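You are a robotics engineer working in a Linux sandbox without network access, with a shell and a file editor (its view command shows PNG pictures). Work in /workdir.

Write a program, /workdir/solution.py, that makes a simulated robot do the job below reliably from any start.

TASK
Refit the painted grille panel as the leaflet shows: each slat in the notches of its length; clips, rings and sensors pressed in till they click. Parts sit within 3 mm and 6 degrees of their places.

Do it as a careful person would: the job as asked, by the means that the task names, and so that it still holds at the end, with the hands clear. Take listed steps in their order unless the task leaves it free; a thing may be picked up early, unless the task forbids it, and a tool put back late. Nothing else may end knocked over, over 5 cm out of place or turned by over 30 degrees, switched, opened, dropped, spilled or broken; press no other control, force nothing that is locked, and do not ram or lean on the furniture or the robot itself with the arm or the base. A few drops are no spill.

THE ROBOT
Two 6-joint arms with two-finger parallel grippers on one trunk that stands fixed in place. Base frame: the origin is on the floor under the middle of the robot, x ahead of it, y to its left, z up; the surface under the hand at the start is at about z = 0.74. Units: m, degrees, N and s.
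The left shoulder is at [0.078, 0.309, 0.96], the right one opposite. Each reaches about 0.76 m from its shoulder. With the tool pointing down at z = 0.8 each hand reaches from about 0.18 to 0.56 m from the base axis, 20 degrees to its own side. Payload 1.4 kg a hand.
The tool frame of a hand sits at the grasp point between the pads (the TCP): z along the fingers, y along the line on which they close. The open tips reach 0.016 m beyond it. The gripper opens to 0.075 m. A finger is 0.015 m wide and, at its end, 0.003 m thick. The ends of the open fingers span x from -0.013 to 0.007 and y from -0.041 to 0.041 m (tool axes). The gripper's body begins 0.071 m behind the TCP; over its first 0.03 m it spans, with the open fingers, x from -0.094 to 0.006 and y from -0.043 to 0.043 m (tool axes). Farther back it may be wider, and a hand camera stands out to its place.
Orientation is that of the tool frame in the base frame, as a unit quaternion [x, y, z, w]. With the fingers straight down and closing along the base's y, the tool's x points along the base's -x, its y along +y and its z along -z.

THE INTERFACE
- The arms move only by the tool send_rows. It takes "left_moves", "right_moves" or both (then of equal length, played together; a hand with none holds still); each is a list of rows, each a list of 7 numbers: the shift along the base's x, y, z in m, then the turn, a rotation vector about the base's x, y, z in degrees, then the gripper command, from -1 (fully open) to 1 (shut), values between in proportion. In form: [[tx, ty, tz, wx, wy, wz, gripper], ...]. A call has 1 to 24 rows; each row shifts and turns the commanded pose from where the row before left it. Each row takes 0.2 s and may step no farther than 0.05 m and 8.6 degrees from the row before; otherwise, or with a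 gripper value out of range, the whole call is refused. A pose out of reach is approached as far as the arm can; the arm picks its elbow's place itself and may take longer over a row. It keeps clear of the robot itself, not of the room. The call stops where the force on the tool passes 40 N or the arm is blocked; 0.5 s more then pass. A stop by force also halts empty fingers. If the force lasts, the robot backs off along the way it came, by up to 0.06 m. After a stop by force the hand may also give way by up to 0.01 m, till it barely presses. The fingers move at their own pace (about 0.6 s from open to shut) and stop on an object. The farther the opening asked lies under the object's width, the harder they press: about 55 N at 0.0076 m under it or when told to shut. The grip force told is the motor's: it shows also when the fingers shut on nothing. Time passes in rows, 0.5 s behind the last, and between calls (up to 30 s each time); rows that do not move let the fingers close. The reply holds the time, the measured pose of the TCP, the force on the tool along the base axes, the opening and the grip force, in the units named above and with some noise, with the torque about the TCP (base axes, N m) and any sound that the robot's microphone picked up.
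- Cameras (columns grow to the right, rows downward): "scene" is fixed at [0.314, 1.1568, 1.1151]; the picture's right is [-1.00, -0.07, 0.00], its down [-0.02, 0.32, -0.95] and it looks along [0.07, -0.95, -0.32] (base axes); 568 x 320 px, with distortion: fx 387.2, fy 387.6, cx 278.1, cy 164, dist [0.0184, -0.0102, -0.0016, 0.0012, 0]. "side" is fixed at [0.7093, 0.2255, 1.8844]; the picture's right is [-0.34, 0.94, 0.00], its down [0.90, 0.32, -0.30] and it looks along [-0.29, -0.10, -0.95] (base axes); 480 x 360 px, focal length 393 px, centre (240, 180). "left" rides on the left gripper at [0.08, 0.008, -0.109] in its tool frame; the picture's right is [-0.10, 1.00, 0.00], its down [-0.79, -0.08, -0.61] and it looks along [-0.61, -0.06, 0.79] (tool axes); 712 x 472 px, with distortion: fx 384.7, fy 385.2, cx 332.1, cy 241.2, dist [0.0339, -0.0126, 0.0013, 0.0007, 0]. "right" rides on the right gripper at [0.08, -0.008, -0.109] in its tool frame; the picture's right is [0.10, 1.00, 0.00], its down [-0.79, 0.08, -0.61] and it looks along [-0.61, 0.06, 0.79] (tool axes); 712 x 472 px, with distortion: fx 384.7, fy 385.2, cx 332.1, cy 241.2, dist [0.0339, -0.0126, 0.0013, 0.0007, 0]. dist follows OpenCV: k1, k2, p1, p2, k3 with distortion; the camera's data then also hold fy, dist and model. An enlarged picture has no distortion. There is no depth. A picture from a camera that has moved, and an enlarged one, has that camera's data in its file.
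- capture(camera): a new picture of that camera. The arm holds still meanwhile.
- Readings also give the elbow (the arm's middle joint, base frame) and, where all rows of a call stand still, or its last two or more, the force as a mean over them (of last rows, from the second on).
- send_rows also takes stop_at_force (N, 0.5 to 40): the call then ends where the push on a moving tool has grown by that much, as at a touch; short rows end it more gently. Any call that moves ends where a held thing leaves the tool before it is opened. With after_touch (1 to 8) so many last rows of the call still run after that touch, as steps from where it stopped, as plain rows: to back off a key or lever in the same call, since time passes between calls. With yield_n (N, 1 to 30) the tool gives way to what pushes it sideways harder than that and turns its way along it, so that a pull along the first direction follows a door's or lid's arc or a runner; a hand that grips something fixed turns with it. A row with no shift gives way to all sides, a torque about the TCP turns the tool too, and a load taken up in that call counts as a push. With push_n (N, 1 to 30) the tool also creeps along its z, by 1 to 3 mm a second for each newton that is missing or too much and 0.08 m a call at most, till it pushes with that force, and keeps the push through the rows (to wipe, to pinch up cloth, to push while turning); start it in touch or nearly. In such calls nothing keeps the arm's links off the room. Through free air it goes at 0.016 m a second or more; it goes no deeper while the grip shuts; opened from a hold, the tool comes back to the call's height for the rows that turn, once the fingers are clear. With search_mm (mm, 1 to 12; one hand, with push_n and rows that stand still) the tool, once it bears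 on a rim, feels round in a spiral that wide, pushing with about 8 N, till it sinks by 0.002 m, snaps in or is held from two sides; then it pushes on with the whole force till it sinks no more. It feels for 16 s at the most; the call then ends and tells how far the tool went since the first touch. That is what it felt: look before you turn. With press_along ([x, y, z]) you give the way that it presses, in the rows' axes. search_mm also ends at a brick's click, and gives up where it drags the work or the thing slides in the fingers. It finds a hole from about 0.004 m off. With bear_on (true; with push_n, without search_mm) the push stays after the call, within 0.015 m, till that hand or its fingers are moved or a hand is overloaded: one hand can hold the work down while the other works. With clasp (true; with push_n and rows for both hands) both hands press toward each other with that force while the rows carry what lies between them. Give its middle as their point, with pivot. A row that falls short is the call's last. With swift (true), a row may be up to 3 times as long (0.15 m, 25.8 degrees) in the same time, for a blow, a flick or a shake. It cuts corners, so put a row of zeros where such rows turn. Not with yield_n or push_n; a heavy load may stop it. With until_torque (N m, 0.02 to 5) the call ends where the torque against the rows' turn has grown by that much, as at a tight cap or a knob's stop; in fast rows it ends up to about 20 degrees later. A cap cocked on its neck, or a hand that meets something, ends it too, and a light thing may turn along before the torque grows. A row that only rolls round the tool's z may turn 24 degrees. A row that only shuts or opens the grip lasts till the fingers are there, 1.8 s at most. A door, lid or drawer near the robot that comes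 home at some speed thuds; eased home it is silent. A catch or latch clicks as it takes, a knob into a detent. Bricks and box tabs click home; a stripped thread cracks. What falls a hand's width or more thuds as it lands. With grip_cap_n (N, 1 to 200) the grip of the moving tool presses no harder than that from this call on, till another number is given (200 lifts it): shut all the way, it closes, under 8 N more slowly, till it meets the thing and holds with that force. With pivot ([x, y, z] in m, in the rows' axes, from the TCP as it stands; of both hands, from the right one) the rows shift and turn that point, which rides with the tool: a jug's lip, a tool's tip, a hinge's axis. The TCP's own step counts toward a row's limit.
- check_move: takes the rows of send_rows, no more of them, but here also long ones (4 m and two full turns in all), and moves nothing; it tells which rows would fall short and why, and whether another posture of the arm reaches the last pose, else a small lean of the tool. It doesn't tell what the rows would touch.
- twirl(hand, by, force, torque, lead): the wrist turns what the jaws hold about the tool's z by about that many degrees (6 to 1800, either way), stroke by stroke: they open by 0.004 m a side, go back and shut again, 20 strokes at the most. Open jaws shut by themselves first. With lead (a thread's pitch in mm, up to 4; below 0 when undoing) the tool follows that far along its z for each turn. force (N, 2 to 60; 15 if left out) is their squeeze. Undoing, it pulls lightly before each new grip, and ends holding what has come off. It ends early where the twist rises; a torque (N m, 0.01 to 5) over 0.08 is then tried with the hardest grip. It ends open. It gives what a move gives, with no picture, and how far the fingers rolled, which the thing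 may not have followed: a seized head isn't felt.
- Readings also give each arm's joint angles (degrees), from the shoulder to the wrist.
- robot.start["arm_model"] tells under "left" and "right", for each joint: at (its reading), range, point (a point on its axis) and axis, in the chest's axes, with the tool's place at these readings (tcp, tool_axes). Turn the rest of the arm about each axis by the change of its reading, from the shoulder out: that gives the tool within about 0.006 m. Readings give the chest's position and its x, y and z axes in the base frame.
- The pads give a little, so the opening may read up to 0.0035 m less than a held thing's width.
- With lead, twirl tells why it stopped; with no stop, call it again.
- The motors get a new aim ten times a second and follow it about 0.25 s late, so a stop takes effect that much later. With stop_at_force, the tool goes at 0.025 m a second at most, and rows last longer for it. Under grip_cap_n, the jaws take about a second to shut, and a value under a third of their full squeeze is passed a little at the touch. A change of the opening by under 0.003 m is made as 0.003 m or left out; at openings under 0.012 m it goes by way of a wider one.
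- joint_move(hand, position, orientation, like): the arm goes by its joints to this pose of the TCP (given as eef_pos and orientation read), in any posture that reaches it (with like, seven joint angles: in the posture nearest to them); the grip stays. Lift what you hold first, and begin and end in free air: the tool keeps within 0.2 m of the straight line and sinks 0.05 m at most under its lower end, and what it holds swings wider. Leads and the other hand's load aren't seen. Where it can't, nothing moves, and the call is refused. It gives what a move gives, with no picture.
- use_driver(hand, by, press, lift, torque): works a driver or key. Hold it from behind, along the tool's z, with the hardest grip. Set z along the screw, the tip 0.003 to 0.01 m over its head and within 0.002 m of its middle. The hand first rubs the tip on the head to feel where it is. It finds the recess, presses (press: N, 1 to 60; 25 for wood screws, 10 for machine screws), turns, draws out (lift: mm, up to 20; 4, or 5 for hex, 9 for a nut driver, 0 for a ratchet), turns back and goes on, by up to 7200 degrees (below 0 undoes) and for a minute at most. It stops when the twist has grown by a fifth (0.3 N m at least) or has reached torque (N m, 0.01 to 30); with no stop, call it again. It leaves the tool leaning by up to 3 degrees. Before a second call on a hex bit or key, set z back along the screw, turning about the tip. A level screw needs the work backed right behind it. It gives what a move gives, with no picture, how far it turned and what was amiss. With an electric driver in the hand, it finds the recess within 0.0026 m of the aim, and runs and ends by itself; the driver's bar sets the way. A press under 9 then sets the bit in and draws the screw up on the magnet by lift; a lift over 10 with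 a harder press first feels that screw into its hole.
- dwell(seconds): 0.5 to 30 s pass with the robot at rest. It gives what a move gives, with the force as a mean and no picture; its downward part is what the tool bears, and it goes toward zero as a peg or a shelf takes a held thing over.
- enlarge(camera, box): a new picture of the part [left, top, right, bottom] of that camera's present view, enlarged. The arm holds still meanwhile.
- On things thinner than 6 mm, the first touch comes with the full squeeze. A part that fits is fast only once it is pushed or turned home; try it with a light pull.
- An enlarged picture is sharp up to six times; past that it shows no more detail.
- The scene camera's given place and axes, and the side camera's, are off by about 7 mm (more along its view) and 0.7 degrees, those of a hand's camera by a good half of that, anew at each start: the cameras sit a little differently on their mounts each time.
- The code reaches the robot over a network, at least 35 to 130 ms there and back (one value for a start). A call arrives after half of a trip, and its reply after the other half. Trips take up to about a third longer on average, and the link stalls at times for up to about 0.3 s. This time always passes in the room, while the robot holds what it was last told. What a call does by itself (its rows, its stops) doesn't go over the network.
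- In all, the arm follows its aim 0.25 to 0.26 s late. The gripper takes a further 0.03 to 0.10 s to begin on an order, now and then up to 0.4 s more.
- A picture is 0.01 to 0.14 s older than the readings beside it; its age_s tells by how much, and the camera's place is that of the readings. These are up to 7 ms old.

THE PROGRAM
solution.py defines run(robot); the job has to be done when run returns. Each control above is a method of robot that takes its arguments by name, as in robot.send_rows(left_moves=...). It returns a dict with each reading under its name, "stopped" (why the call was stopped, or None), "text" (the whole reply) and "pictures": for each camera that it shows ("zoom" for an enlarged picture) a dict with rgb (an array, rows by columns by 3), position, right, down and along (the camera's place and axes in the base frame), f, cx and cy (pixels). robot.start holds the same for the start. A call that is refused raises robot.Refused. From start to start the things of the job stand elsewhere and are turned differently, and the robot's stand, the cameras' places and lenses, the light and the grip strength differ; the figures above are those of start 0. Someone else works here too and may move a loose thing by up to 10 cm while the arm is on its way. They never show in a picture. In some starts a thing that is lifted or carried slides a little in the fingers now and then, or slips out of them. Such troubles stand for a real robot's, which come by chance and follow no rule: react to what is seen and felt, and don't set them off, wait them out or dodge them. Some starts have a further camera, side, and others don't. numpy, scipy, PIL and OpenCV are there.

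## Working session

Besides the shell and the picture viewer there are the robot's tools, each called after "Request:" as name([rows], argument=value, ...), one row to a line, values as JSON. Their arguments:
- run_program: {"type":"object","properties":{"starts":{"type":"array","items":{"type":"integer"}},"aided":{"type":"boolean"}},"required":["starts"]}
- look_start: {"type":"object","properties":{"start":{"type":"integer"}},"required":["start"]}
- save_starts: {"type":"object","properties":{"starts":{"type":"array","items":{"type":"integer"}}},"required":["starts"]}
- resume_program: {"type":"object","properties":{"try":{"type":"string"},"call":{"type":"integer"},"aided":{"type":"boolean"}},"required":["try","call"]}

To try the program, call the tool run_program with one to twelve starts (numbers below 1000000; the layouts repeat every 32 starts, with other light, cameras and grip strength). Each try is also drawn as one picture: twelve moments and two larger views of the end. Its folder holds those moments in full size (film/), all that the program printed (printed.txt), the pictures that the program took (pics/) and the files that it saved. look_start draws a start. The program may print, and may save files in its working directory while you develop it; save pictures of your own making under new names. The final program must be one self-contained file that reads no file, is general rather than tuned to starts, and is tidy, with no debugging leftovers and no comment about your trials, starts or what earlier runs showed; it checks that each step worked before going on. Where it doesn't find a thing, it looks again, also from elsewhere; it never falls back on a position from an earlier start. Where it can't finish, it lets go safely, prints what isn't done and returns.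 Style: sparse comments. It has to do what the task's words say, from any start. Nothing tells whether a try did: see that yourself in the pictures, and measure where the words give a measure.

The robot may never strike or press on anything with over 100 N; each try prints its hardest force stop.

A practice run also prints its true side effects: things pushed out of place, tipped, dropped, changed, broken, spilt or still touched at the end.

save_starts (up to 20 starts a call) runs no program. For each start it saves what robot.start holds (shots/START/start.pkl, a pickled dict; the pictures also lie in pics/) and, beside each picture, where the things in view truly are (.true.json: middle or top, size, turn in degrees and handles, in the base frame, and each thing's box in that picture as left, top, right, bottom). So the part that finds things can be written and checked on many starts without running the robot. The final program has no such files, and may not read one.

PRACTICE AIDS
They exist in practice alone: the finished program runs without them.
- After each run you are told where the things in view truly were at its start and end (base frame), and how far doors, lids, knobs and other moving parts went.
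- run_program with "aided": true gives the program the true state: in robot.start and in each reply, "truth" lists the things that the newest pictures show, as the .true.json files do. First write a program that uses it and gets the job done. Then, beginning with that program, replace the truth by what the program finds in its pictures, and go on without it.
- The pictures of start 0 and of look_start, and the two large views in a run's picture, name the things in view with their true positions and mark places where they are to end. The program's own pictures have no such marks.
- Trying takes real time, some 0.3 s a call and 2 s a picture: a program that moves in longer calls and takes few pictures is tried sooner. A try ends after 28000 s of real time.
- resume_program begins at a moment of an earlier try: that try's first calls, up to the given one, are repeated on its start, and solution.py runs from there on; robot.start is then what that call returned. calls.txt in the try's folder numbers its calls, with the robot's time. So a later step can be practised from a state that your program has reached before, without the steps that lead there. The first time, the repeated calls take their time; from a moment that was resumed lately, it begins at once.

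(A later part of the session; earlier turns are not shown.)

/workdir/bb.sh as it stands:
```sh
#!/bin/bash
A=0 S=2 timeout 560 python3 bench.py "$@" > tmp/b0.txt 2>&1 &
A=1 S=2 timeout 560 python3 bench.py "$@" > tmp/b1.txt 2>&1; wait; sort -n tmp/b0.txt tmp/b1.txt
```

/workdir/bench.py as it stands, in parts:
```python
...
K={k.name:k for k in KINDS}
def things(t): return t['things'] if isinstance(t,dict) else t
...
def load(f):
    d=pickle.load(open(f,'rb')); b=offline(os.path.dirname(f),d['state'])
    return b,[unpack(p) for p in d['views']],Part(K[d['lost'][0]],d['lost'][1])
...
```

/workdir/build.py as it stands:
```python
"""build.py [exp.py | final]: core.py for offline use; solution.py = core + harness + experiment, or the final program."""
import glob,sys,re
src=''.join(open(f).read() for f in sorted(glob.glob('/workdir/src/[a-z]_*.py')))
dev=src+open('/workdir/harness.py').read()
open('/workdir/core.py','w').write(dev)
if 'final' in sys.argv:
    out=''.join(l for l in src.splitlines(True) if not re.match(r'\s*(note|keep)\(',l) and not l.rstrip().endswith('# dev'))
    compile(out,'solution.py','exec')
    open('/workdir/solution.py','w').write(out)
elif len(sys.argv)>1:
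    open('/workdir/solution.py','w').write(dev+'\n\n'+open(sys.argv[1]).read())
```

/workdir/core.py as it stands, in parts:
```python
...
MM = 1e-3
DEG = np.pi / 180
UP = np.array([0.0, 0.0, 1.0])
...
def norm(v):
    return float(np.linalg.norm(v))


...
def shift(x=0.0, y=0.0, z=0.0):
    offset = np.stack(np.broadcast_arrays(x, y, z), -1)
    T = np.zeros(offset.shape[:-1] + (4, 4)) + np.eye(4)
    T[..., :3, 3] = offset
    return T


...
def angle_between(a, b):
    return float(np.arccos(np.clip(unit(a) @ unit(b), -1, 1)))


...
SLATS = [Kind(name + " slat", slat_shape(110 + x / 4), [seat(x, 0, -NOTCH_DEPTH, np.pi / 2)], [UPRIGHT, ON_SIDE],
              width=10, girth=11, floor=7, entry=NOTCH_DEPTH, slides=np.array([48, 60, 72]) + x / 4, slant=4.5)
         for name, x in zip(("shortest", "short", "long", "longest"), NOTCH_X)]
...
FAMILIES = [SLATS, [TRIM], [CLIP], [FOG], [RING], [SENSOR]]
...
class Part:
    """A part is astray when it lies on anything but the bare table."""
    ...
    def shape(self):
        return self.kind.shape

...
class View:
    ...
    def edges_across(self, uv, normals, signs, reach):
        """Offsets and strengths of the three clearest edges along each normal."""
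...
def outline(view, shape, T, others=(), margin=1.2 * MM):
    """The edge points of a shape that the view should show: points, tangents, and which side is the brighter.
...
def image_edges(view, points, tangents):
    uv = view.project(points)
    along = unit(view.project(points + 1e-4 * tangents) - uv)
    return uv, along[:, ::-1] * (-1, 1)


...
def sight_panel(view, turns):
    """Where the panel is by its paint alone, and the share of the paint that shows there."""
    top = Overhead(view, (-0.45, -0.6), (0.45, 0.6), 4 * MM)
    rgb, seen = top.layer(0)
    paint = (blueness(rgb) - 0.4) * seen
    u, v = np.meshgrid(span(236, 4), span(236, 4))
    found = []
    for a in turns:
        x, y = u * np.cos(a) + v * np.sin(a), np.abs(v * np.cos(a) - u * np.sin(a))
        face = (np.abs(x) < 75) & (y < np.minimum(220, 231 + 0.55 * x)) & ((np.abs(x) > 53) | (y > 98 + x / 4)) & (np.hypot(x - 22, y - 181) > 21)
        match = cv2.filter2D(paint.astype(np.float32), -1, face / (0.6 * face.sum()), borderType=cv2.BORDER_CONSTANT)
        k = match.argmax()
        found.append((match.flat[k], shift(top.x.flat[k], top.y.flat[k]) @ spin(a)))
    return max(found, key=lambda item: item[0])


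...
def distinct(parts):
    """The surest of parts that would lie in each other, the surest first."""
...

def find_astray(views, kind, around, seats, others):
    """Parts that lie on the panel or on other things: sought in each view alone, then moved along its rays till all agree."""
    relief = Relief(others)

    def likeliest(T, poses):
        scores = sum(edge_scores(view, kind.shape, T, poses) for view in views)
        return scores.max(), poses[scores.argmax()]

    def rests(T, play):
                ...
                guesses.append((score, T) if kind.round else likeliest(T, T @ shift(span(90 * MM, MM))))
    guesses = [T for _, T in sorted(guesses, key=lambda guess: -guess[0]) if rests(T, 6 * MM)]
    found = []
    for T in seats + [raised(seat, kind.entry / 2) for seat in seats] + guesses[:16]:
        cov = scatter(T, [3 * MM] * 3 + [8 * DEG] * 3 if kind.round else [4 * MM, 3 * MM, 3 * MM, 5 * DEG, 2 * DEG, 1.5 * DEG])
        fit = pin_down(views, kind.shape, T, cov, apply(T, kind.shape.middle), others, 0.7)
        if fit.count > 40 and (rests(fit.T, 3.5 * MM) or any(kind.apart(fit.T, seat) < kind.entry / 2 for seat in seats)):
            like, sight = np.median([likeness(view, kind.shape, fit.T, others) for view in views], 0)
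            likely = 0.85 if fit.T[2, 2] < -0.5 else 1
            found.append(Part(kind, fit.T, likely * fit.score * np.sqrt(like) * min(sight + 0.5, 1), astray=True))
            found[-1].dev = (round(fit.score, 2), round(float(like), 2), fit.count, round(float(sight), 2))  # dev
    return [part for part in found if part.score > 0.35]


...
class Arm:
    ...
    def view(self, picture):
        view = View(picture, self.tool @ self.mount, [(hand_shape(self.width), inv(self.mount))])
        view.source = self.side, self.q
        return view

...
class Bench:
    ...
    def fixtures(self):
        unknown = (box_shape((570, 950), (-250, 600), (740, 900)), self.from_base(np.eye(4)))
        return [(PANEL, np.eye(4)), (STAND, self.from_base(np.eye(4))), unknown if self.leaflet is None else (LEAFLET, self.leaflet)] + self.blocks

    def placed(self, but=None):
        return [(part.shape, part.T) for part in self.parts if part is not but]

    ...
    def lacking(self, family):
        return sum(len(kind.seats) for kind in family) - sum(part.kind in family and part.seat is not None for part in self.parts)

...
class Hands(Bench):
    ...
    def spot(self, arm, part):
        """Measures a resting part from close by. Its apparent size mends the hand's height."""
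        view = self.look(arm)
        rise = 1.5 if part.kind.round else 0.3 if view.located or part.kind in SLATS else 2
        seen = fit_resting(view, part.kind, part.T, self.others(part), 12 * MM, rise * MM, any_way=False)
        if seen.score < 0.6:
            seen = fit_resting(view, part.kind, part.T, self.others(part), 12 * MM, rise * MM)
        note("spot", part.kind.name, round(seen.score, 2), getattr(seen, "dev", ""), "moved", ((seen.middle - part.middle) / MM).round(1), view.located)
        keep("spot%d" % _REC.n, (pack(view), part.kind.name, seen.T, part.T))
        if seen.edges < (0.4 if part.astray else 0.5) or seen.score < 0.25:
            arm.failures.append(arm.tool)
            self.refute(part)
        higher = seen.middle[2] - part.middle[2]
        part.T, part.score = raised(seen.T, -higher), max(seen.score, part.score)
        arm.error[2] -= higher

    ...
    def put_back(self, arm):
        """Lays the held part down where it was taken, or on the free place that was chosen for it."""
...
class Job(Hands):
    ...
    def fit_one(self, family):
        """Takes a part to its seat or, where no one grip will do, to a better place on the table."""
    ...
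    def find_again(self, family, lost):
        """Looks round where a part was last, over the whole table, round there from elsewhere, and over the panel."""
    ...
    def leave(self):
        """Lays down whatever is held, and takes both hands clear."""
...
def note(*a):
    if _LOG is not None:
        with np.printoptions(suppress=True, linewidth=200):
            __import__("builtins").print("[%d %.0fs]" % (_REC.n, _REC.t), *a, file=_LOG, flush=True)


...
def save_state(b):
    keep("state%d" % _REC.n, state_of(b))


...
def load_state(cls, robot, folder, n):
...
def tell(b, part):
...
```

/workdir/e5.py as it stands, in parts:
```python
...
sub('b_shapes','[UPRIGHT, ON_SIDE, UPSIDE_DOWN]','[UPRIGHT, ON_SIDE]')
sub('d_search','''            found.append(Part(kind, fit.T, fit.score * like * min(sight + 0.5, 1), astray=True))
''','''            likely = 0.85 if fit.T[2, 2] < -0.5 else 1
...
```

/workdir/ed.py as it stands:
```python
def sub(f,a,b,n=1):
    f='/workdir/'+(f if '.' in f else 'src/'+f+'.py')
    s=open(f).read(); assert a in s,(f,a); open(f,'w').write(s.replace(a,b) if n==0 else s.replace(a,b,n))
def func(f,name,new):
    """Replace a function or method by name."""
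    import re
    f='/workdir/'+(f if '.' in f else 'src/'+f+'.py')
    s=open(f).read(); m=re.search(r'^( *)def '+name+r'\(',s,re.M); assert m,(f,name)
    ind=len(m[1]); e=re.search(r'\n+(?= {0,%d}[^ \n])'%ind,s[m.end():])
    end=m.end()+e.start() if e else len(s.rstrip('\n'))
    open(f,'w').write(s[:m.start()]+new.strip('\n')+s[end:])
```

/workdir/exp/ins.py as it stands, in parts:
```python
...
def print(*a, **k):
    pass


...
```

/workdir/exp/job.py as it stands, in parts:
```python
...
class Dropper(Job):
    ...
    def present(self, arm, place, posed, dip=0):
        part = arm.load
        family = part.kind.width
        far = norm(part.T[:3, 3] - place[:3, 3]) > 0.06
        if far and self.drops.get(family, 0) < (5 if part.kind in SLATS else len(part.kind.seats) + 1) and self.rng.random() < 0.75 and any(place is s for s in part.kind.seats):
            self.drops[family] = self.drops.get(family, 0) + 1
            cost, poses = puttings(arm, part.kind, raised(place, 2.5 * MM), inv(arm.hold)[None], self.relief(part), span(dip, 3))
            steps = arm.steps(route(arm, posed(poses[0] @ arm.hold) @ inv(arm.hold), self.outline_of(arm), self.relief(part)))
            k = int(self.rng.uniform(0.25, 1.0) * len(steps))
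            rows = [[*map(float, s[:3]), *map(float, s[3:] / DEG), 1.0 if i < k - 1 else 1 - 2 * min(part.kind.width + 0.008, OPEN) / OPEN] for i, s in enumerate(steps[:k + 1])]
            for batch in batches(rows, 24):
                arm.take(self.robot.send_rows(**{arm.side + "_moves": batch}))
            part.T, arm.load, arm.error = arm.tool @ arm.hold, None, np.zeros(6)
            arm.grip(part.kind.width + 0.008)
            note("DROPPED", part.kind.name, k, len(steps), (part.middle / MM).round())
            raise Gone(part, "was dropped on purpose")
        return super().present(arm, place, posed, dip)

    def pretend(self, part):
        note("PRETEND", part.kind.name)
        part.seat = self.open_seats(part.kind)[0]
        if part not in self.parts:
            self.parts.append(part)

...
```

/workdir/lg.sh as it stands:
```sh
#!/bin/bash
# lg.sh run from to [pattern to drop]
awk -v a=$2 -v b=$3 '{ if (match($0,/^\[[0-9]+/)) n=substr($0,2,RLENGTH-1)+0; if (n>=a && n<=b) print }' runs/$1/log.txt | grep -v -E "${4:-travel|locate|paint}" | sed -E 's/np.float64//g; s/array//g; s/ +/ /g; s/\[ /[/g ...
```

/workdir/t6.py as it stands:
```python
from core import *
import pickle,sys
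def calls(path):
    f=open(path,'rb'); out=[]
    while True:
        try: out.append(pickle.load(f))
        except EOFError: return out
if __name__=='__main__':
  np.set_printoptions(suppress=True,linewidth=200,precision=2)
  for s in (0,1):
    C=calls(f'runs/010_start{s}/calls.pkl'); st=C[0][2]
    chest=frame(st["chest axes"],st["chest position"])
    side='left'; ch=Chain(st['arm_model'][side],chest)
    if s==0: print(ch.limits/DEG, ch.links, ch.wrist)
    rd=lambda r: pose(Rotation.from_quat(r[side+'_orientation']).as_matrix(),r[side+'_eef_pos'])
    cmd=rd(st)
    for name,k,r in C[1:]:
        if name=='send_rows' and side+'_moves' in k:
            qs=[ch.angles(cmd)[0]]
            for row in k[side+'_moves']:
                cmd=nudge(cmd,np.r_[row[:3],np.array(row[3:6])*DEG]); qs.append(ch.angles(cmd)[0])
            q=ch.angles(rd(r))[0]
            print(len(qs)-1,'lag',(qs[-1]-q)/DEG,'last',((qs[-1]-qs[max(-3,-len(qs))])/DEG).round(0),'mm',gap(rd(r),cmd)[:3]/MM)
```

```bash
cd /workdir && cp -r src src_016 && cat > e6.py <<'EOF'
from ed import *
sub('d_search','''def find_astray(views, kind, around, seats, others):''','''def known_edges(view, things):
    """Where a view shows the edges of known things, and their normals."""
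    rows = [image_edges(view, *outline(view, shape, T, things[:k] + things[k + 1:])[:2]) for k, (shape, T) in enumerate(things) if len(shape.edges)]
    return [np.vstack(column) for column in zip(*rows)]


def own_edges(view, shape, T, others, known):
    """How clearly a view shows each edge point of a shape that isn't on an edge of a known thing."""
    points, tangents, signs = outline(view, shape, T, others)
    if not len(points):
        return []
    uv, normals = image_edges(view, points, tangents)
    offsets, strengths = view.edges_across(uv, normals, signs, 3)
    apart = uv[:, None] - known[0]
    shared = (np.abs((apart * known[1]).sum(2)) < 2) & (np.linalg.norm(apart, axis=2) < 12) & (np.abs(normals @ known[1].T) > 0.97)
    return ((np.abs(offsets) < 1.2) * strengths ** 2 / (strengths ** 2 + 9)).max(1)[~shared.any(1)]


def find_astray(views, kind, around, seats, others):''')
sub('d_search','''    found = []
    for T in seats + [raised''','''    found, known = [], [known_edges(view, others) for view in views]
    for T in seats + [raised''')
sub('d_search','''            likely = 0.85 if fit.T[2, 2] < -0.5 else 1
            found.append(Part(kind, fit.T, likely * fit.score * np.sqrt(like) * min(sight + 0.5, 1), astray=True))
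            found[-1].dev = (round(fit.score, 2), round(float(like), 2), fit.count, round(float(sight), 2))  # dev
''','''            own = np.concatenate([own_edges(view, kind.shape, fit.T, others, edges) for view, edges in zip(views, known)])
            likely = 0.85 if fit.T[2, 2] < -0.5 else 1
            found.append(Part(kind, fit.T, likely * own.sum() / (len(own) + 10) * np.sqrt(like) * min(sight + 0.5, 1), astray=True))
            found[-1].dev = (round(fit.score, 2), round(float(like), 2), fit.count, round(float(sight), 2), len(own), round(float(own.sum() / max(len(own), 1)), 2))  # dev
''')
EOF
python3 e6.py && python3 build.py && cat > t42.py <<'EOF'
# astray search on 016 cases with the true kind
from bench import *
for n in sys.argv[1:]:
    b,views,lost=load(f'runs/016_start3207/search{n}.pkl'); t=time.time()
    b.parts=[p for p in b.parts if p.seat is not None or p.kind not in SLATS]
    kind=K['longest slat']; solid=b.fixtures()+b.placed()
    found=distinct(find_astray(views,kind,lost.middle,[kind.seats[0]],solid))
    print(n,f'{time.time()-t:.0f}s',[(round(float(p.score),2),p.dev,(p.middle/MM).round().tolist(),round(angle_between(p.T[:3,2],UP)/DEG)) for p in found[:3]],flush=True)
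EOF
(python3 t42.py 91 167 182 208 277 > tmp/b0.txt 2>&1 &  python3 t42.py 101 174 191 257 292 > tmp/b1.txt 2>&1; wait); cat tmp/b0.txt tmp/b1.txt
```

```text
91 7s [(0.69, (0.68, 1.0, 196, 0.61, 192, 0.72), [-110.0, -68.0, -25.0], 94), (0.61, (0.61, 1.0, 205, 0.75, 176, 0.65), [37.0, 31.0, 5.0], 15), (0.39, (0.4, 0.68, 219, 0.77, 200, 0.5), [-91.0, -72.0, -17.0], 100)]
167 7s [(0.51, (0.58, 1.0, 74, 0.46, 65, 0.61), [43.0, -6.0, 0.0], 4), (0.48, (0.44, 0.98, 298, 1.0, 302, 0.51), [-98.0, -2.0, -3.0], 11)]
182 4s [(0.52, (0.51, 1.0, 79, 0.46, 65, 0.62), [35.0, 75.0, 7.0], 11)]
208 6s [(0.61, (0.67, 1.0, 197, 0.85, 176, 0.65), [37.0, 28.0, 3.0], 9)]
277 7s [(0.58, (0.6, 1.0, 151, 0.87, 137, 0.62), [37.0, 28.0, 3.0], 6), (0.47, (0.53, 0.71, 292, 0.87, 289, 0.58), [-94.0, 28.0, -6.0], 8), (0.44, (0.46, 1.0, 189, 0.45, 190, 0.48), [-110.0, -85.0, -18.0], 82)]
101 7s [(0.67, (0.7, 1.0, 113, 0.9, 108, 0.74), [34.0, -2.0, 2.0], 27), (0.62, (0.66, 0.84, 331, 0.77, 322, 0.7), [-96.0, -88.0, -15.0], 5)]
174 6s [(0.49, (0.55, 1.0, 90, 0.59, 69, 0.56), [44.0, -5.0, -3.0], 6), (0.47, (0.52, 0.73, 268, 0.92, 268, 0.57), [-97.0, -87.0, -7.0], 4), (0.4, (0.56, 1.0, 93, 0.48, 59, 0.48), [29.0, -1.0, 1.0], 93)]
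191 4s [(0.51, (0.54, 0.7, 303, 1.0, 331, 0.62), [-98.0, -96.0, -5.0], 4), (0.46, (0.51, 1.0, 79, 0.59, 60, 0.54), [43.0, -6.0, -2.0], 5)]
257 7s [(0.71, (0.65, 1.0, 201, 0.78, 204, 0.74), [38.0, 29.0, 2.0], 7), (0.38, (0.62, 1.0, 110, 0.56, 66, 0.44), [26.0, 1.0, 4.0], 91)]
292 7s [(0.68, (0.63, 1.0, 197, 0.72, 197, 0.71), [38.0, 29.0, 3.0], 6)]
```

```bash
cd /workdir && ./bb.sh 0 2 3 4 6 8 9 12 15 17 23 24 28 29 30 31 33 35 36 38 42 48 1 44
```

```text
0 3207/69 longest slat [34, 29, 4] t5 LLL 10s *A0.51/d1/t7 
1 3207/89 hortest slat [-110, -49, -25] t90 LLL 11s *T0.81/d1/t90 T0.47/d17/t90 A0.37/d168/t3 
2 3207/135 short slat [-19, 33, -2] t91 LLL 12s A0.55/d18/t10 T0.49/d79/t0 ['e trim0.70']
3 3207/158 short slat [-19, 33, -2] t91 LLL 10s T0.89/d125/t90 T0.63/d178/t0 A0.45/d34/t103 
4 3207/199 longest slat [36, 29, 4] t5 LLL 12s A0.78/d55/t96 T0.38/d157/t0 ['e trim0.66']
6 3207/311 side trim [-44, 249, -16] t168 LLL 10s *A0.76/d1/t168 T0.53/d182/t180 A0.47/d186/t7 
8 3207/346 side trim [-2, -122, 12] t3 LLL 9s *A0.90/d1/t3 T0.46/d150/t180 
9 3207/387 side trim [-17, 111, 23] t10 LL- 10s *A0.86/d2/t10 A0.51/d86/t174 A0.49/d106/t172 
12 3207/528 side trim [-13, 111, 20] t6 LLL 8s *A0.85/d2/t5 A0.73/d145/t169 A0.44/d95/t20 
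15 3207/670 push clip [-7, -54, -8] t90 LLL 8s T0.91/d202/t94 T0.49/d141/t88 T0.46/d137/t94 
17 3207/720 push clip [-30, -79, -7] t101 LLL 9s T0.53/d140/t89 T0.53/d104/t89 T0.45/d72/t82 
23 3207/1002 fog light [26, 177, 12] t46 L-L 13s *A0.60/d5/t45 
24 3207/1076 g light ring [51, 166, 16] t19 LLL 13s *A0.72/d7/t19 A0.48/d147/t20 A0.46/d34/t18 ['sensor0.60']
28 3208/72 long slat [-170, -135, -10] t5 LLL 11s *A0.73/d2/t5 T0.42/d40/t90 
29 3208/89 long slat [-31, -74, 3] t90 LLL 10s *A0.58/d1/t97 
30 3208/124 short slat [-13, -1, 11] t12 LLL 11s *A0.58/d2/t7 
31 3208/171 hortest slat [-71, -68, 11] t0 LLL 11s *A0.62/d2/t0 A0.49/d164/t18 A0.44/d81/t13 
33 3209/162 short slat [-55, 33, 9] t91 LLL 12s *A0.65/d1/t92 
35 3209/195 longest slat [13, -5, 6] t3 LLL 10s T0.87/d205/t0 T0.79/d248/t90 T0.45/d186/t0 
36 3209/223 side trim [-10, 139, 19] t9 LLL 8s *A0.81/d0/t9 T0.50/d103/t180 T0.42/d148/t180 
38 3209/302 side trim [2, 109, 18] t11 LL- 7s *A0.86/d1/t11 T0.51/d124/t180 A0.48/d83/t18 ['h clip0.58']
42 5/135 short slat [-14, -2, 6] t10 LLL 9s *A0.69/d3/t4 
44 5/247 longest slat [-153, 132, -19] t0 LLL 7s *T0.77/d2/t0 
48 5/946 side trim [2, -112, 14] t0 LLL 11s *A0.80/d4/t1 T0.46/d132/t180 T0.44/d102/t180 
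```

```bash
cd /workdir && python3 - <<'EOF'
from ed import *
sub('i_hands',"if seen.edges < (0.4 if part.astray else 0.5) or","if seen.edges < (0.4 if part.astray or part.kind in SLATS else 0.5) or")
EOF
cat > exp/res1.py <<'EOF'
def run(robot):
    job = load_state(Job, robot, "/workdir/runs/014_start3207", 83)
    for p in job.parts:
        if p.kind in SLATS:
            p.seat = 0
    try:
        kind = [k for k in SLATS if k.name == "shortest slat"][0]
        job.find_again(SLATS, Part(kind, shift(-0.041, -0.001, 0.037)))
        for k in range(4):
            try:
                for arm in job.arms:
                    if arm.load is not None:
                        job.put_back(arm)
                job.fit_one(SLATS)
            except Trouble as t:
                note("TROUBLE", t)
                if isinstance(t, Gone):
                    tell(job, t.part)
                    job.parts.remove(t.part)
                    job.find_again(SLATS, t.part)
            save_state(job)
            if not job.lacking(SLATS):
                break
    except Exception:
        note(_tb.format_exc())
        print("EXC")
    job.leave()
EOF
python3 build.py exp/res1.py
```

```text
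(no output)
```

Request:
resume_program(try="014_start3207", call=83, aided=true)

```text
start 3207: the program ran to its end; ended at 297 s after 73 calls; force stops 0; side effects: none; picture: runs/017_start3207/film.png
truly, at the start (base frame, m): shortest slat middle [0.347, -0.038, 0.751], turned -90.0 degrees; short slat middle [0.347, 0.247, 0.751], turned -83.0 degrees; long slat middle [0.309, -0.026, 0.751], turned -95.0 degrees; longest slat middle [0.406, 0.229, 0.751], turned -92.0 degrees; side trim middle [0.347, 0.466, 0.748], turned 165.0 degrees; fog light middle [0.498, 0.536, 0.757], turned -85.0 degrees; side trim middle [0.384, -0.238, 0.748], turned 173.0 degrees; fog light middle [0.67, -0.026, 0.757], turned 94.0 degrees; fog light ring middle [0.664, 0.199, 0.747], turned -87.0 degrees; fog light ring middle [0.493, -0.387, 0.747], turned 164.0 degrees; parking sensor middle [0.636, 0.562, 0.753], turned -128.0 degrees; parking sensor middle [0.654, 0.314, 0.753], turned 33.0 degrees; push clip middle [0.607, -0.244, 0.749], turned 176.0 degrees; push clip middle [0.663, -0.084, 0.749], turned -140.0 degrees; push clip middle [0.579, -0.147, 0.75], turned -50.0 degrees; push clip middle [0.5, -0.23, 0.749], turned 134.0 degrees
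truly, at the end (base frame, m): shortest slat middle [0.49, 0.101, 0.771], turned -90.0 degrees; short slat middle [0.347, 0.247, 0.751], turned -83.0 degrees; long slat middle [0.309, -0.026, 0.751], turned -95.0 degrees; longest slat middle [0.563, 0.129, 0.774], turned -84.0 degrees; side trim middle [0.347, 0.466, 0.748], turned 165.0 degrees; fog light middle [0.498, 0.536, 0.757], turned -85.0 degrees; side trim middle [0.384, -0.238, 0.748], turned 173.0 degrees; fog light middle [0.67, -0.026, 0.757], turned 94.0 degrees; fog light ring middle [0.664, 0.199, 0.747], turned -87.0 degrees; fog light ring middle [0.493, -0.387, 0.747], turned 164.0 degrees; parking sensor middle [0.636, 0.562, 0.753], turned -128.0 degrees; parking sensor middle [0.654, 0.314, 0.753], turned 33.0 degrees; push clip middle [0.607, -0.244, 0.749], turned 176.0 degrees; push clip middle [0.663, -0.084, 0.749], turned -140.0 degrees; push clip middle [0.579, -0.147, 0.75], turned -50.0 degrees; push clip middle [0.5, -0.23, 0.749], turned 134.0 degrees
```

```bash
cd /workdir; W=200 ./lg.sh 017_start3207 83 330 'locate|paint|wider|stock' | head -80
```

```text
[85 145s] travel left [-57.0 -20.0 169.] miss [0.0 3.8 1.3] [0.2 -0.5 0.1] None
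[88 153s] travel left [-38.0 57.0 162.] miss [-1.9 -1.7 -1.3] [-0.2 0.1 0.4] None
[90 156s] travel left [-116.0 -24.0 154.] miss [-2.0 -1.6 -1.4] [0.0 -0.8 -0.7] None
[91 156s] found [('shortest ', False, 0.87, (0.87, 1.0, 80), [-110.0, -48.0, -25.0], 90), ('longest s', False, 0.4, (0.42, 0.97, 91), [-96.0, 43.0, -19.0], 0)]
[92 166s] travel left [-133.0 -51.0 115.] miss [-1.6 -3.5 -0.6] [0.0 0.4 -0.3] None
[93 166s] identify [('shortest slat', 0.89, (1.0))]
[93 166s] costs [[inf]] 0 0 0
[93 166s] staging left 91 inf 1.2 [-80.0 280.]
[93 166s] staging right 91 inf 1.2 [-80.0 280.]
[93 166s] RESCUE shortest slat [5.3 5.4] [-110.0 -48.0 -25.] 0.01
[93 166s] take left shortest slat cost 5.3 tilt (9, 0, -88) miss [19.1 38.3 -92.2 -5.9 -7.2 -97.2]
[94 171s] travel left [-111.0 -9.0 24.] miss [1.8 3.9 0.8] [-0.3 0.1 0.1] None
[95 171s] spot shortest slat 0.28 (0.51, 0.54, 101) moved [-0.3 0.0 -0.2] True
[95 171s] take left shortest slat cost 5.3 tilt (9, 0, -88) miss [1.5 3.7 -0.3 -0.6 -0.0 0.2]
[100 176s] at part [0.1 -0.6 -2.7 -0.3 0.1 -0.1]
[101 177s] gripped 20.8
[103 178s] SLID? 0.44 65 0.69 65
[103 178s] hold 0.69 65 [0.5 0.2 0.7 1.0 -0.7 1.6] width 20.8 True
[103 178s] truth-est [4.0 -12.7 -2.3] z 0.756 tilt 91 est 91.0 yaw -2.4
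[103 178s] meeting 6.0
[104 185s] travel left [-201.0 -179.0 119.] miss [-1.6 1.6 1.1] [-0.3 -0.6 -0.1] None
[105 188s] travel right [-325.0 -250.0 239.] miss [0.2 2.1 -3.7] [0.0 -0.4 -0.2] None
[107 189s] offered 0.93 150 [0.1 -1.8 -0.9 -0.8 0.1 1.5]
[109 190s] offered 0.93 114 [1.1 1.6 -0.1 1.9 -0.0 -0.5]
[113 194s] taken over 9.4
[118 205s] travel left [-338.0 377.0 209.] miss [-0.5 0.4 -0.9] [0.1 -0.0 0.2] None
[120 211s] travel right [-180.0 -190.0 23.] miss [-0.6 1.9 -1.3] [0.8 -0.2 -0.1] None
[124 216s] TROUBLE a shortest slat was put back
[124 216s] truth-est [-2.5 -10.6 0.1] z 0.751 tilt 0 est 0.4 yaw -1.9
[125 219s] travel right [-198.0 -95.0 85.] miss [-1.2 -4.6 -2.7] [-0.4 -0.1 0.1] None
[127 223s] travel right [-217.0 -141.0 165.] miss [-0.7 2.8 0.3] [0.1 -0.4 -0.6] None
[129 227s] travel right [-203.0 -84.0 165.] miss [-0.5 1.9 -0.9] [-0.0 0.1 0.] None
[130 227s] found [('shortest ', False, 0.8, (0.8, 1.0, 106), [-185.0, -121.0, -19.0], 0), ('long slat', False, 0.79, (0.79, 1.0, 87), [-222.0, -126.0, -19.0], 0), ('long slat', False, 0.68, (0.7, 1.0,
[131 238s] travel right [-182.0 -127.0 122.] miss [1.4 -2.2 -0.3] [0.0 0.2 0.4] None
[132 238s] identify [('shortest slat', 0.8, (1.0))]
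[132 238s] costs [[1.4]] 0 0 0
[132 238s] take left shortest slat cost 1.4 tilt (0, 0, -90) miss [152.5 -459.3 -186.5 0.0 2.6 -142.5]
[133 242s] travel right [-345.0 -596.0 212.] miss [-2.4 0.5 -1.9] [0.1 -0.4 0.] None
[134 248s] travel left [-185.0 -82.0 23.] miss [1.3 0.6 -1.5] [-0.0 0.3 -0.4] None
[135 248s] spot shortest slat 0.66 (0.66, 1.0, 109) moved [-0.7 0.2 0.] True
[135 248s] take left shortest slat cost 1.4 tilt (0, 0, -90) miss [0.4 0.3 -1.6 -0.3 0.0 -0.6]
[137 250s] at part [0.8 0.0 -0.2 0.3 0.0 0.4]
[138 251s] gripped 9.4
[140 252s] hold 0.85 53 [-0.4 0.3 0.1 0.6 -0.0 -0.7] width 9.4 True
[140 252s] truth-est [1.7 -10.1 -0.7] z 0.773 tilt 1 est 1.0 yaw -2.1
[140 252s] put 1.2 (0, 1, -91)
[140 252s] present miss [150.5 103.8 19.9 -4.9 -0.5 -0.2]
[141 256s] travel left [-35.0 22.0 36.] miss [-2.2 -0.8 -2.8] [0.2 0.0 -0.4] None
[142 256s] hold 0.68 26 [-0.0 0.0 -0.0 -0.0 -0.0 0.3] width 9.4 True
[142 256s] truth-est [4.9 -14.5 0.4] z 0.8 tilt 5 est 4.5 yaw -2.0
[142 256s] present miss [-2.6 -1.5 -3.7 0.0 -0.1 -0.1]
[144 262s] ENTERED shortest slat [-1.5 -0.9 2.1] [-1.2 -2.3 0.5 -0.5 -0.1 -0.2] [-2.4 0.2 0.3]
[144 262s] truth-est [5.7 -16.3 0.1] z 0.781 tilt 5 est 5.0 yaw -2.7
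[147 277s] HEIGHT shortest slat -0.8 [-0.3 2.7 -0.7 -0.1 -0.7 0.6] [0.2 -3.8 4.2]
[147 277s] truth-est [4.8 -16.3 1.] z 0.771 tilt 1 est 0.3 yaw -2.5
[151 284s] travel left [-53.0 -5.0 125.] miss [-0.8 1.4 -1.6] [-0.2 0.3 0.4] None
[153 289s] travel left [-73.0 -33.0 116.] miss [0.6 -0.8 2.2] [0.3 -0.1 -0.3] None
[154 289s] SITS shortest slat [(0.59, 155, (1.7)), (0.61, 154, (2.1))] 1.0 [True, True]
[154 289s] truth-est [5.3 -13.8 0.5] z 0.771 tilt 0 est 0.4 yaw -1.9
[156 296s] travel left [-338.0 377.0 209.] miss [1.8 1.0 -2.6] [-0.4 -0.3 0.4] None
```

```bash
cd /workdir && python3 - <<'EOF'
from ed import *
sub('i_hands',"        if seen.edges < (0.4 if part.astray or part.kind in SLATS else 0.5) or seen.score < 0.25:\n","        leeway = 0.1 if part.astray or part.kind in SLATS else 0\n        if seen.edges < 0.5 - leeway or seen.score < 0.25 - leeway:\n")
s=open('exp/job.py').read()
a=s.index('    def pretend(self'); b=s.index('def run(robot)')
s=s[:a].rstrip()+'\n\n\n'+s[b:]
s=s.replace("self.drops.get(family, 0) < (5 if part.kind in SLATS else len(part.kind.seats) + 1) and self.rng.random() < 0.75","self.drops.get(family, 0) < 1 and self.rng.random() < 1.2 / self.lacking([f for f in FAMILIES if part.kind in f][0])")
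open('exp/job.py','w').write(s)
EOF
python3 build.py exp/job.py && rm -rf src_018 && cp -r src src_018 && cat exp/job.py | sed -n 1,30p; df -h /workdir | tail -1
```

```text
START = int(_os.getcwd().split("start")[-1]) if "start" in _os.getcwd() else 0


class Dropper(Job):
    """Dev only: lets parts fall on their way, to practise finding them again."""
    rng = np.random.default_rng(START)
    drops = {}

    def present(self, arm, place, posed, dip=0):
        part = arm.load
        family = part.kind.width
        far = norm(part.T[:3, 3] - place[:3, 3]) > 0.06
        if far and self.drops.get(family, 0) < 1 and self.rng.random() < 1.2 / self.lacking([f for f in FAMILIES if part.kind in f][0]) and any(place is s for s in part.kind.seats):
            self.drops[family] = self.drops.get(family, 0) + 1
            cost, poses = puttings(arm, part.kind, raised(place, 2.5 * MM), inv(arm.hold)[None], self.relief(part), span(dip, 3))
            steps = arm.steps(route(arm, posed(poses[0] @ arm.hold) @ inv(arm.hold), self.outline_of(arm), self.relief(part)))
            k = int(self.rng.uniform(0.25, 1.0) * len(steps))
            rows = [[*map(float, s[:3]), *map(float, s[3:] / DEG), 1.0 if i < k - 1 else 1 - 2 * min(part.kind.width + 0.008, OPEN) / OPEN] for i, s in enumerate(steps[:k + 1])]
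            for batch in batches(rows, 24):
                arm.take(self.robot.send_rows(**{arm.side + "_moves": batch}))
            part.T, arm.load, arm.error = arm.tool @ arm.hold, None, np.zeros(6)
            arm.grip(part.kind.width + 0.008)
            note("DROPPED", part.kind.name, k, len(steps), (part.middle / MM).round())
            raise Gone(part, "was dropped on purpose")
        return super().present(arm, place, posed, dip)


def run(robot):
    import resource
    robot = begin(robot)
/dev/vda        252G  8.4G   73G  11% /
```

Request:
run_program(starts=[13,14,15,42,44,71], aided=true)

```text
start 13: the program ran to its end; ended at 949 s after 582 calls; force stops 0; side effects: none; picture: runs/018_start13/film.png
truly, at the start (base frame, m): shortest slat middle [0.252, 0.043, 0.751], turned -92.0 degrees; short slat middle [0.217, 0.272, 0.751], turned -95.0 degrees; long slat middle [0.189, 0.03, 0.751], turned -87.0 degrees; longest slat middle [0.538, 0.246, 0.751], turned 80.0 degrees; side trim middle [0.399, 0.564, 0.748], turned 13.0 degrees; fog light middle [0.172, 0.552, 0.757], turned 56.0 degrees; side trim middle [0.321, -0.167, 0.748], turned -70.0 degrees; fog light middle [0.567, -0.139, 0.757], turned 4.0 degrees; fog light ring middle [0.49, 0.444, 0.747], turned -42.0 degrees; fog light ring middle [0.338, -0.312, 0.747], turned -130.0 degrees; parking sensor middle [0.264, 0.412, 0.753], turned 18.0 degrees; parking sensor middle [0.244, 0.558, 0.753], turned 122.0 degrees; push clip middle [0.503, -0.048, 0.749], turned -105.0 degrees; push clip middle [0.463, -0.355, 0.749], turned 159.0 degrees; push clip middle [0.539, -0.206, 0.749], turned 126.0 degrees; push clip middle [0.428, -0.297, 0.749],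 turned 161.0 degrees
truly, at the end (base frame, m): shortest slat middle [0.342, 0.15, 0.771], turned -89.0 degrees; short slat middle [0.368, 0.15, 0.771], turned -89.0 degrees; long slat middle [0.394, 0.149, 0.771], turned -89.0 degrees; longest slat middle [0.419, 0.151, 0.771], turned -89.0 degrees; side trim middle [0.382, 0.039, 0.778], turned -103.0 degrees; fog light middle [0.4, 0.331, 0.771], turned 55.0 degrees; side trim middle [0.38, 0.26, 0.778], turned -75.0 degrees; fog light middle [0.404, -0.032, 0.771], turned -13.0 degrees; fog light ring middle [0.4, 0.331, 0.777], turned -39.0 degrees; fog light ring middle [0.404, -0.031, 0.777], turned -128.0 degrees; parking sensor middle [0.338, -0.017, 0.767], turned 17.0 degrees; parking sensor middle [0.334, 0.315, 0.767], turned 123.0 degrees; push clip middle [0.324, 0.053, 0.776], turned -148.0 degrees; push clip middle [0.439, 0.026, 0.776], turned 170.0 degrees; push clip middle [0.436, 0.275, 0.776], turned -157.0 degrees; push clip middle [0.322, 0.245, 0.776], turned -136.0 degrees
Trying again: a side trim wasn't gripped.

start 14: the program ran to its end; ended at 1072 s after 651 calls; force stops 0; side effects: none; picture: runs/018_start14/film.png
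truly, at the start (base frame, m): shortest slat middle [0.302, 0.062, 0.751], turned -91.0 degrees; short slat middle [0.327, 0.31, 0.751], turned -85.0 degrees; long slat middle [0.345, 0.026, 0.751], turned 97.0 degrees; longest slat middle [0.402, 0.349, 0.751], turned -106.0 degrees; side trim middle [0.423, 0.599, 0.748], turned 167.0 degrees; fog light middle [0.707, 0.444, 0.757], turned -166.0 degrees; side trim middle [0.335, -0.232, 0.748], turned -165.0 degrees; fog light middle [0.451, -0.321, 0.757], turned -15.0 degrees; fog light ring middle [0.57, 0.626, 0.747], turned -16.0 degrees; fog light ring middle [0.482, -0.144, 0.747], turned 138.0 degrees; parking sensor middle [0.642, 0.277, 0.753], turned 163.0 degrees; parking sensor middle [0.629, 0.485, 0.753], turned 119.0 degrees; push clip middle [0.588, -0.184, 0.749], turned 7.0 degrees; push clip middle [0.739, -0.181, 0.749], turned -161.0 degrees; push clip middle [0.419, 0.027, 0.749], turned 160.0 degrees; push clip middle [0.554, -0.351, 0.749], turned 93.0 degrees
truly, at the end (base frame, m): shortest slat middle [0.491, 0.15, 0.771], turned -89.0 degrees; short slat middle [0.517, 0.15, 0.771], turned 91.0 degrees; long slat middle [0.543, 0.15, 0.771], turned 91.0 degrees; longest slat middle [0.569, 0.151, 0.771], turned 91.0 degrees; side trim middle [0.529, 0.26, 0.778], turned 105.0 degrees; fog light middle [0.55, 0.331, 0.771], turned -165.0 degrees; side trim middle [0.531, 0.04, 0.778], turned -103.0 degrees; fog light middle [0.554, -0.031, 0.771], turned 14.0 degrees; fog light ring middle [0.55, 0.331, 0.777], turned -52.0 degrees; fog light ring middle [0.554, -0.031, 0.777], turned 167.0 degrees; parking sensor middle [0.488, -0.017, 0.767], turned 163.0 degrees; parking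 sensor middle [0.484, 0.315, 0.767], turned 101.0 degrees; push clip middle [0.474, 0.053, 0.776], turned 153.0 degrees; push clip middle [0.472, 0.245, 0.776], turned -131.0 degrees; push clip middle [0.586, 0.275, 0.776], turned 180.0 degrees; push clip middle [0.588, 0.026, 0.776], turned 164.0 degrees
Trying again: a push clip isn't where it was.
Trying again: a push clip isn't where it was.
Trying again: a push clip was put back.

start 15: the program ran to its end; ended at 1030 s after 634 calls; force stops 0; side effects: none; picture: runs/018_start15/film.png
truly, at the start (base frame, m): shortest slat middle [0.346, 0.071, 0.751], turned -83.0 degrees; short slat middle [0.24, 0.304, 0.751], turned -91.0 degrees; long slat middle [0.282, 0.043, 0.751], turned 94.0 degrees; longest slat middle [0.308, 0.347, 0.751], turned -92.0 degrees; side trim middle [0.427, 0.518, 0.748], turned -102.0 degrees; fog light middle [0.707, 0.477, 0.757], turned 160.0 degrees; side trim middle [0.333, -0.278, 0.748], turned -100.0 degrees; fog light middle [0.512, -0.084, 0.757], turned -49.0 degrees; fog light ring middle [0.34, 0.612, 0.747], turned 79.0 degrees; fog light ring middle [0.608, 0.211, 0.747], turned -94.0 degrees; parking sensor middle [0.624, 0.474, 0.753], turned -175.0 degrees; parking sensor middle [0.606, 0.633, 0.753], turned 89.0 degrees; push clip middle [0.322, -0.141, 0.749], turned -56.0 degrees; push clip middle [0.628, -0.127, 0.749], turned -168.0 degrees; push clip middle [0.627, -0.047, 0.749], turned -173.0 degrees; push clip middle [0.441, -0.122, 0.749], turned -32.0 degrees
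truly, at the end (base frame, m): shortest slat middle [0.441, 0.201, 0.771], turned -89.0 degrees; short slat middle [0.467, 0.202, 0.771], turned 91.0 degrees; long slat middle [0.492, 0.202, 0.771], turned 91.0 degrees; longest slat middle [0.518, 0.202, 0.771], turned 91.0 degrees; side trim middle [0.479, 0.311, 0.778], turned -75.0 degrees; fog light middle [0.5, 0.382, 0.771], turned 100.0 degrees; side trim middle [0.482, 0.091, 0.778], turned -103.0 degrees; fog light middle [0.504, 0.021, 0.771], turned -18.0 degrees; fog light ring middle [0.5, 0.382, 0.777], turned 82.0 degrees; fog light ring middle [0.504, 0.02, 0.777], turned -81.0 degrees; parking sensor middle [0.438, 0.034, 0.767], turned 168.0 degrees; parking sensor middle [0.434, 0.366, 0.767], turned 68.0 degrees; push clip middle [0.538, 0.077, 0.776], turned 180.0 degrees; push clip middle [0.422, 0.296, 0.776], turned 92.0 degrees; push clip middle [0.535, 0.326, 0.776], turned 175.0 degrees; push clip middle [0.424, 0.105, 0.776], turned 179.0 degrees
Trying again: a push clip isn't where it was.
Trying again: a fog light can't be put in place with this hold.
Trying again: a fog light was put back.
Trying again: a fog light slipped out of the fingers.

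start 42: the program ran to its end; ended at 1034 s after 601 calls; force stops 0; side effects: none; picture: runs/018_start42/film.png
truly, at the start (base frame, m): shortest slat middle [0.381, -0.033, 0.751], turned -92.0 degrees; short slat middle [0.353, 0.282, 0.751], turned 87.0 degrees; long slat middle [0.301, 0.096, 0.751], turned -85.0 degrees; longest slat middle [0.385, 0.29, 0.751], turned -90.0 degrees; side trim middle [0.642, 0.574, 0.748], turned 15.0 degrees; fog light middle [0.426, 0.512, 0.757], turned 118.0 degrees; side trim middle [0.327, -0.224, 0.748], turned 19.0 degrees; fog light middle [0.731, -0.205, 0.757], turned -156.0 degrees; fog light ring middle [0.543, 0.582, 0.747], turned -95.0 degrees; fog light ring middle [0.555, -0.334, 0.747], turned -70.0 degrees; parking sensor middle [0.422, 0.154, 0.753], turned 95.0 degrees; parking sensor middle [0.652, 0.334, 0.753], turned 61.0 degrees; push clip middle [0.425, 0.09, 0.749], turned -99.0 degrees; push clip middle [0.65, 0.057, 0.749], turned -130.0 degrees; push clip middle [0.396, -0.211, 0.749], turned 162.0 degrees; push clip middle [0.491, -0.159, 0.749], turned -123.0 degrees
truly, at the end (base frame, m): shortest slat middle [0.491, 0.149, 0.771], turned -89.0 degrees; short slat middle [0.517, 0.148, 0.771], turned -89.0 degrees; long slat middle [0.543, 0.15, 0.771], turned -90.0 degrees; longest slat middle [0.57, 0.149, 0.771], turned -89.0 degrees; side trim middle [0.532, 0.039, 0.778], turned -103.0 degrees; fog light middle [0.55, 0.33, 0.771], turned -132.0 degrees; side trim middle [0.529, 0.259, 0.778], turned 105.0 degrees; fog light middle [0.554, -0.032, 0.771], turned -154.0 degrees; fog light ring middle [0.55, 0.33, 0.777], turned -122.0 degrees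; fog light ring middle [0.554, -0.032, 0.777], turned -5.0 degrees; parking sensor middle [0.484, 0.315, 0.767], turned 96.0 degrees; parking sensor middle [0.488, -0.017, 0.767], turned 62.0 degrees; push clip middle [0.588, 0.026, 0.776], turned -169.0 degrees; push clip middle [0.474, 0.053, 0.776], turned -144.0 degrees; push clip middle [0.472, 0.244, 0.776], turned -142.0 degrees; clip block middle [0.515, -0.24, 0.748], turned -90.0 degrees
Trying again: a push clip was put back.
Trying again: a fog light ring doesn't click.

start 44: the program ran to its end; ended at 932 s after 575 calls; force stops 0; side effects: none; picture: runs/018_start44/film.png
truly, at the start (base frame, m): shortest slat middle [0.267, 0.184, 0.751], turned 94.0 degrees; short slat middle [0.225, 0.445, 0.751], turned -91.0 degrees; long slat middle [0.213, 0.076, 0.751], turned -94.0 degrees; longest slat middle [0.32, 0.326, 0.751], turned 92.0 degrees; side trim middle [0.281, 0.654, 0.748], turned 37.0 degrees; fog light middle [0.372, 0.544, 0.757], turned -87.0 degrees; side trim middle [0.25, -0.145, 0.748], turned -10.0 degrees; fog light middle [0.292, -0.007, 0.757], turned 88.0 degrees; fog light ring middle [0.433, 0.711, 0.747], turned 147.0 degrees; fog light ring middle [0.43, -0.049, 0.747], turned 95.0 degrees; parking sensor middle [0.27, 0.347, 0.753], turned -120.0 degrees; parking sensor middle [0.555, 0.544, 0.753], turned -122.0 degrees; push clip middle [0.573, -0.138, 0.749], turned -173.0 degrees; push clip middle [0.484, -0.234, 0.749], turned -172.0 degrees; push clip middle [0.564, 0.11, 0.749], turned -31.0 degrees; push clip middle [0.341, -0.077, 0.749], turned -79.0 degrees
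truly, at the end (base frame, m): shortest slat middle [0.392, 0.248, 0.771], turned -90.0 degrees; short slat middle [0.417, 0.25, 0.771], turned -90.0 degrees; long slat middle [0.444, 0.249, 0.771], turned 90.0 degrees; longest slat middle [0.469, 0.249, 0.771], turned -90.0 degrees; side trim middle [0.43, 0.359, 0.778], turned -76.0 degrees; fog light middle [0.451, 0.431, 0.771], turned -86.0 degrees; side trim middle [0.431, 0.139, 0.778], turned 76.0 degrees; fog light middle [0.453, 0.068, 0.771], turned 127.0 degrees; fog light ring middle [0.453, 0.069, 0.777], turned 105.0 degrees; fog light ring middle [0.451, 0.431, 0.777], turned -25.0 degrees; parking sensor middle [0.387, 0.083, 0.767], turned -118.0 degrees; parking sensor middle [0.385, 0.415, 0.767], turned -149.0 degrees; push clip middle [0.373, 0.345, 0.776], turned 155.0 degrees; push clip middle [0.488, 0.125, 0.776], turned 180.0 degrees; push clip middle [0.374, 0.153, 0.776], turned -171.0 degrees; push clip middle [0.487, 0.374, 0.776], turned 30.0 degrees
Trying again: a push clip isn't where it was.

start 71: the program ran to its end; ended at 1277 s after 819 calls; force stops 1, the hardest at 56 N; side effects: none; picture: runs/018_start71/film.png
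truly, at the start (base frame, m): shortest slat middle [0.347, -0.038, 0.751], turned -90.0 degrees; short slat middle [0.347, 0.247, 0.751], turned -83.0 degrees; long slat middle [0.309, -0.026, 0.751], turned -95.0 degrees; longest slat middle [0.406, 0.229, 0.751], turned -92.0 degrees; side trim middle [0.347, 0.466, 0.748], turned 165.0 degrees; fog light middle [0.498, 0.536, 0.757], turned -85.0 degrees; side trim middle [0.384, -0.238, 0.748], turned 173.0 degrees; fog light middle [0.67, -0.026, 0.757], turned 94.0 degrees; fog light ring middle [0.664, 0.199, 0.747], turned -87.0 degrees; fog light ring middle [0.493, -0.387, 0.747], turned 164.0 degrees; parking sensor middle [0.636, 0.562, 0.753], turned -128.0 degrees; parking sensor middle [0.654, 0.314, 0.753], turned 33.0 degrees; push clip middle [0.607, -0.244, 0.749], turned 176.0 degrees; push clip middle [0.663, -0.084, 0.749], turned -140.0 degrees; push clip middle [0.579, -0.147, 0.75], turned -50.0 degrees; push clip middle [0.5, -0.23, 0.749], turned 134.0 degrees
truly, at the end (base frame, m): shortest slat middle [0.491, 0.102, 0.771], turned -90.0 degrees; short slat middle [0.517, 0.1, 0.771], turned -90.0 degrees; long slat middle [0.543, 0.102, 0.771], turned -90.0 degrees; longest slat middle [0.569, 0.102, 0.771], turned -90.0 degrees; side trim middle [0.53, 0.211, 0.778], turned 105.0 degrees; fog light middle [0.552, 0.282, 0.771], turned -115.0 degrees; side trim middle [0.531, -0.009, 0.778], turned 77.0 degrees; fog light middle [0.553, -0.08, 0.771], turned 69.0 degrees; fog light ring middle [0.552, 0.282, 0.777], turned -87.0 degrees; fog light ring middle [0.553, -0.08, 0.777], turned -174.0 degrees; parking sensor middle [0.487, -0.065, 0.767], turned -148.0 degrees; parking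 sensor middle [0.486, 0.267, 0.767], turned 32.0 degrees; push clip middle [0.587, 0.226, 0.776], turned 165.0 degrees; push clip middle [0.473, 0.197, 0.776], turned 139.0 degrees; push clip middle [0.473, 0.005, 0.776], turned 84.0 degrees; push clip middle [0.588, -0.023, 0.776], turned 165.0 degrees
Trying again: a longest slat won't go in.
Trying again: a longest slat was put back.
Trying again: a push clip won't go in.
Trying again: a push clip was put back.
```

```bash
cd /workdir; for s in 13 14 15 42 44 71; do echo == $s; grep -E "TROUBLE|FAILED|stopped|SHORT|RESCUE|cpu|Traceback" runs/018_start$s/log.txt | cut -c1-200; done
```

```text
== 13
[171 320s] TROUBLE a side trim wasn't gripped
[582 949s] cpu 55.443512307 rss 308
== 14
[291 505s] TROUBLE a push clip isn't where it was
[345 595s] TROUBLE a push clip isn't where it was
[405 688s] RESCUE push clip [inf 2.4] [ 205. -334.  -20.] -0.03
[423 722s] TROUBLE a push clip was put back
[490 830s] SHORT None
[548 918s] SHORT None
[557 932s] SHORT None
[651 1072s] cpu 73.106567704 rss 352
== 15
[319 570s] TROUBLE a push clip isn't where it was
[470 800s] TROUBLE a fog light can't be put in place with this hold
[475 806s] TROUBLE a fog light was put back
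[489 830s] TROUBLE a fog light slipped out of the fingers
[490 832s] stopped stopped in row 1 (left hand): the held thing left the tool; the commanded pose is now the measured one
[490 832s] travel left [100. 242. 112.] miss [-126.5  -28.6   82.3] [ -7.4  17.9 -14.3] stopped in row 1 (left hand): the held thing left the tool; the commanded pose is now the measured one
[490 832s] SHORT stopped in row 1 (left hand): the held thing left the tool; the commanded pose is now the measured one
[634 1030s] cpu 73.811615873 rss 315
== 42
[308 586s] RESCUE push clip [6.8 inf] [120. -93. -21.] 0.0
[321 610s] TROUBLE a push clip was put back
[501 877s] TROUBLE a fog light ring doesn't click
[601 1034s] cpu 64.078650435 rss 345
== 44
[217 420s] TROUBLE a push clip isn't where it was
[575 932s] cpu 51.912187294 rss 312
== 71
[112 169s] TROUBLE a longest slat won't go in
[117 178s] TROUBLE a longest slat was put back
[415 668s] TROUBLE a push clip won't go in
[417 676s] stopped stopped in row 9 (right hand): the force on the tool passed its limit at 56 N (the readings are from after the stop); the commanded pose is now the measured one
[417 676s] travel right [  35. -259.   17.] miss [ 34.5 -40.4 -17.6] [-15.6  28.2   0.8] stopped in row 9 (right hand): the force on the tool passed its limit at 56 N (the readings are from after the 
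[417 676s] SHORT stopped in row 9 (right hand): the force on the tool passed its limit at 56 N (the readings are from after the stop); the commanded pose is now the measured one
[423 685s] TROUBLE a push clip was put back
[819 1277s] cpu 67.170437039 rss 319
```

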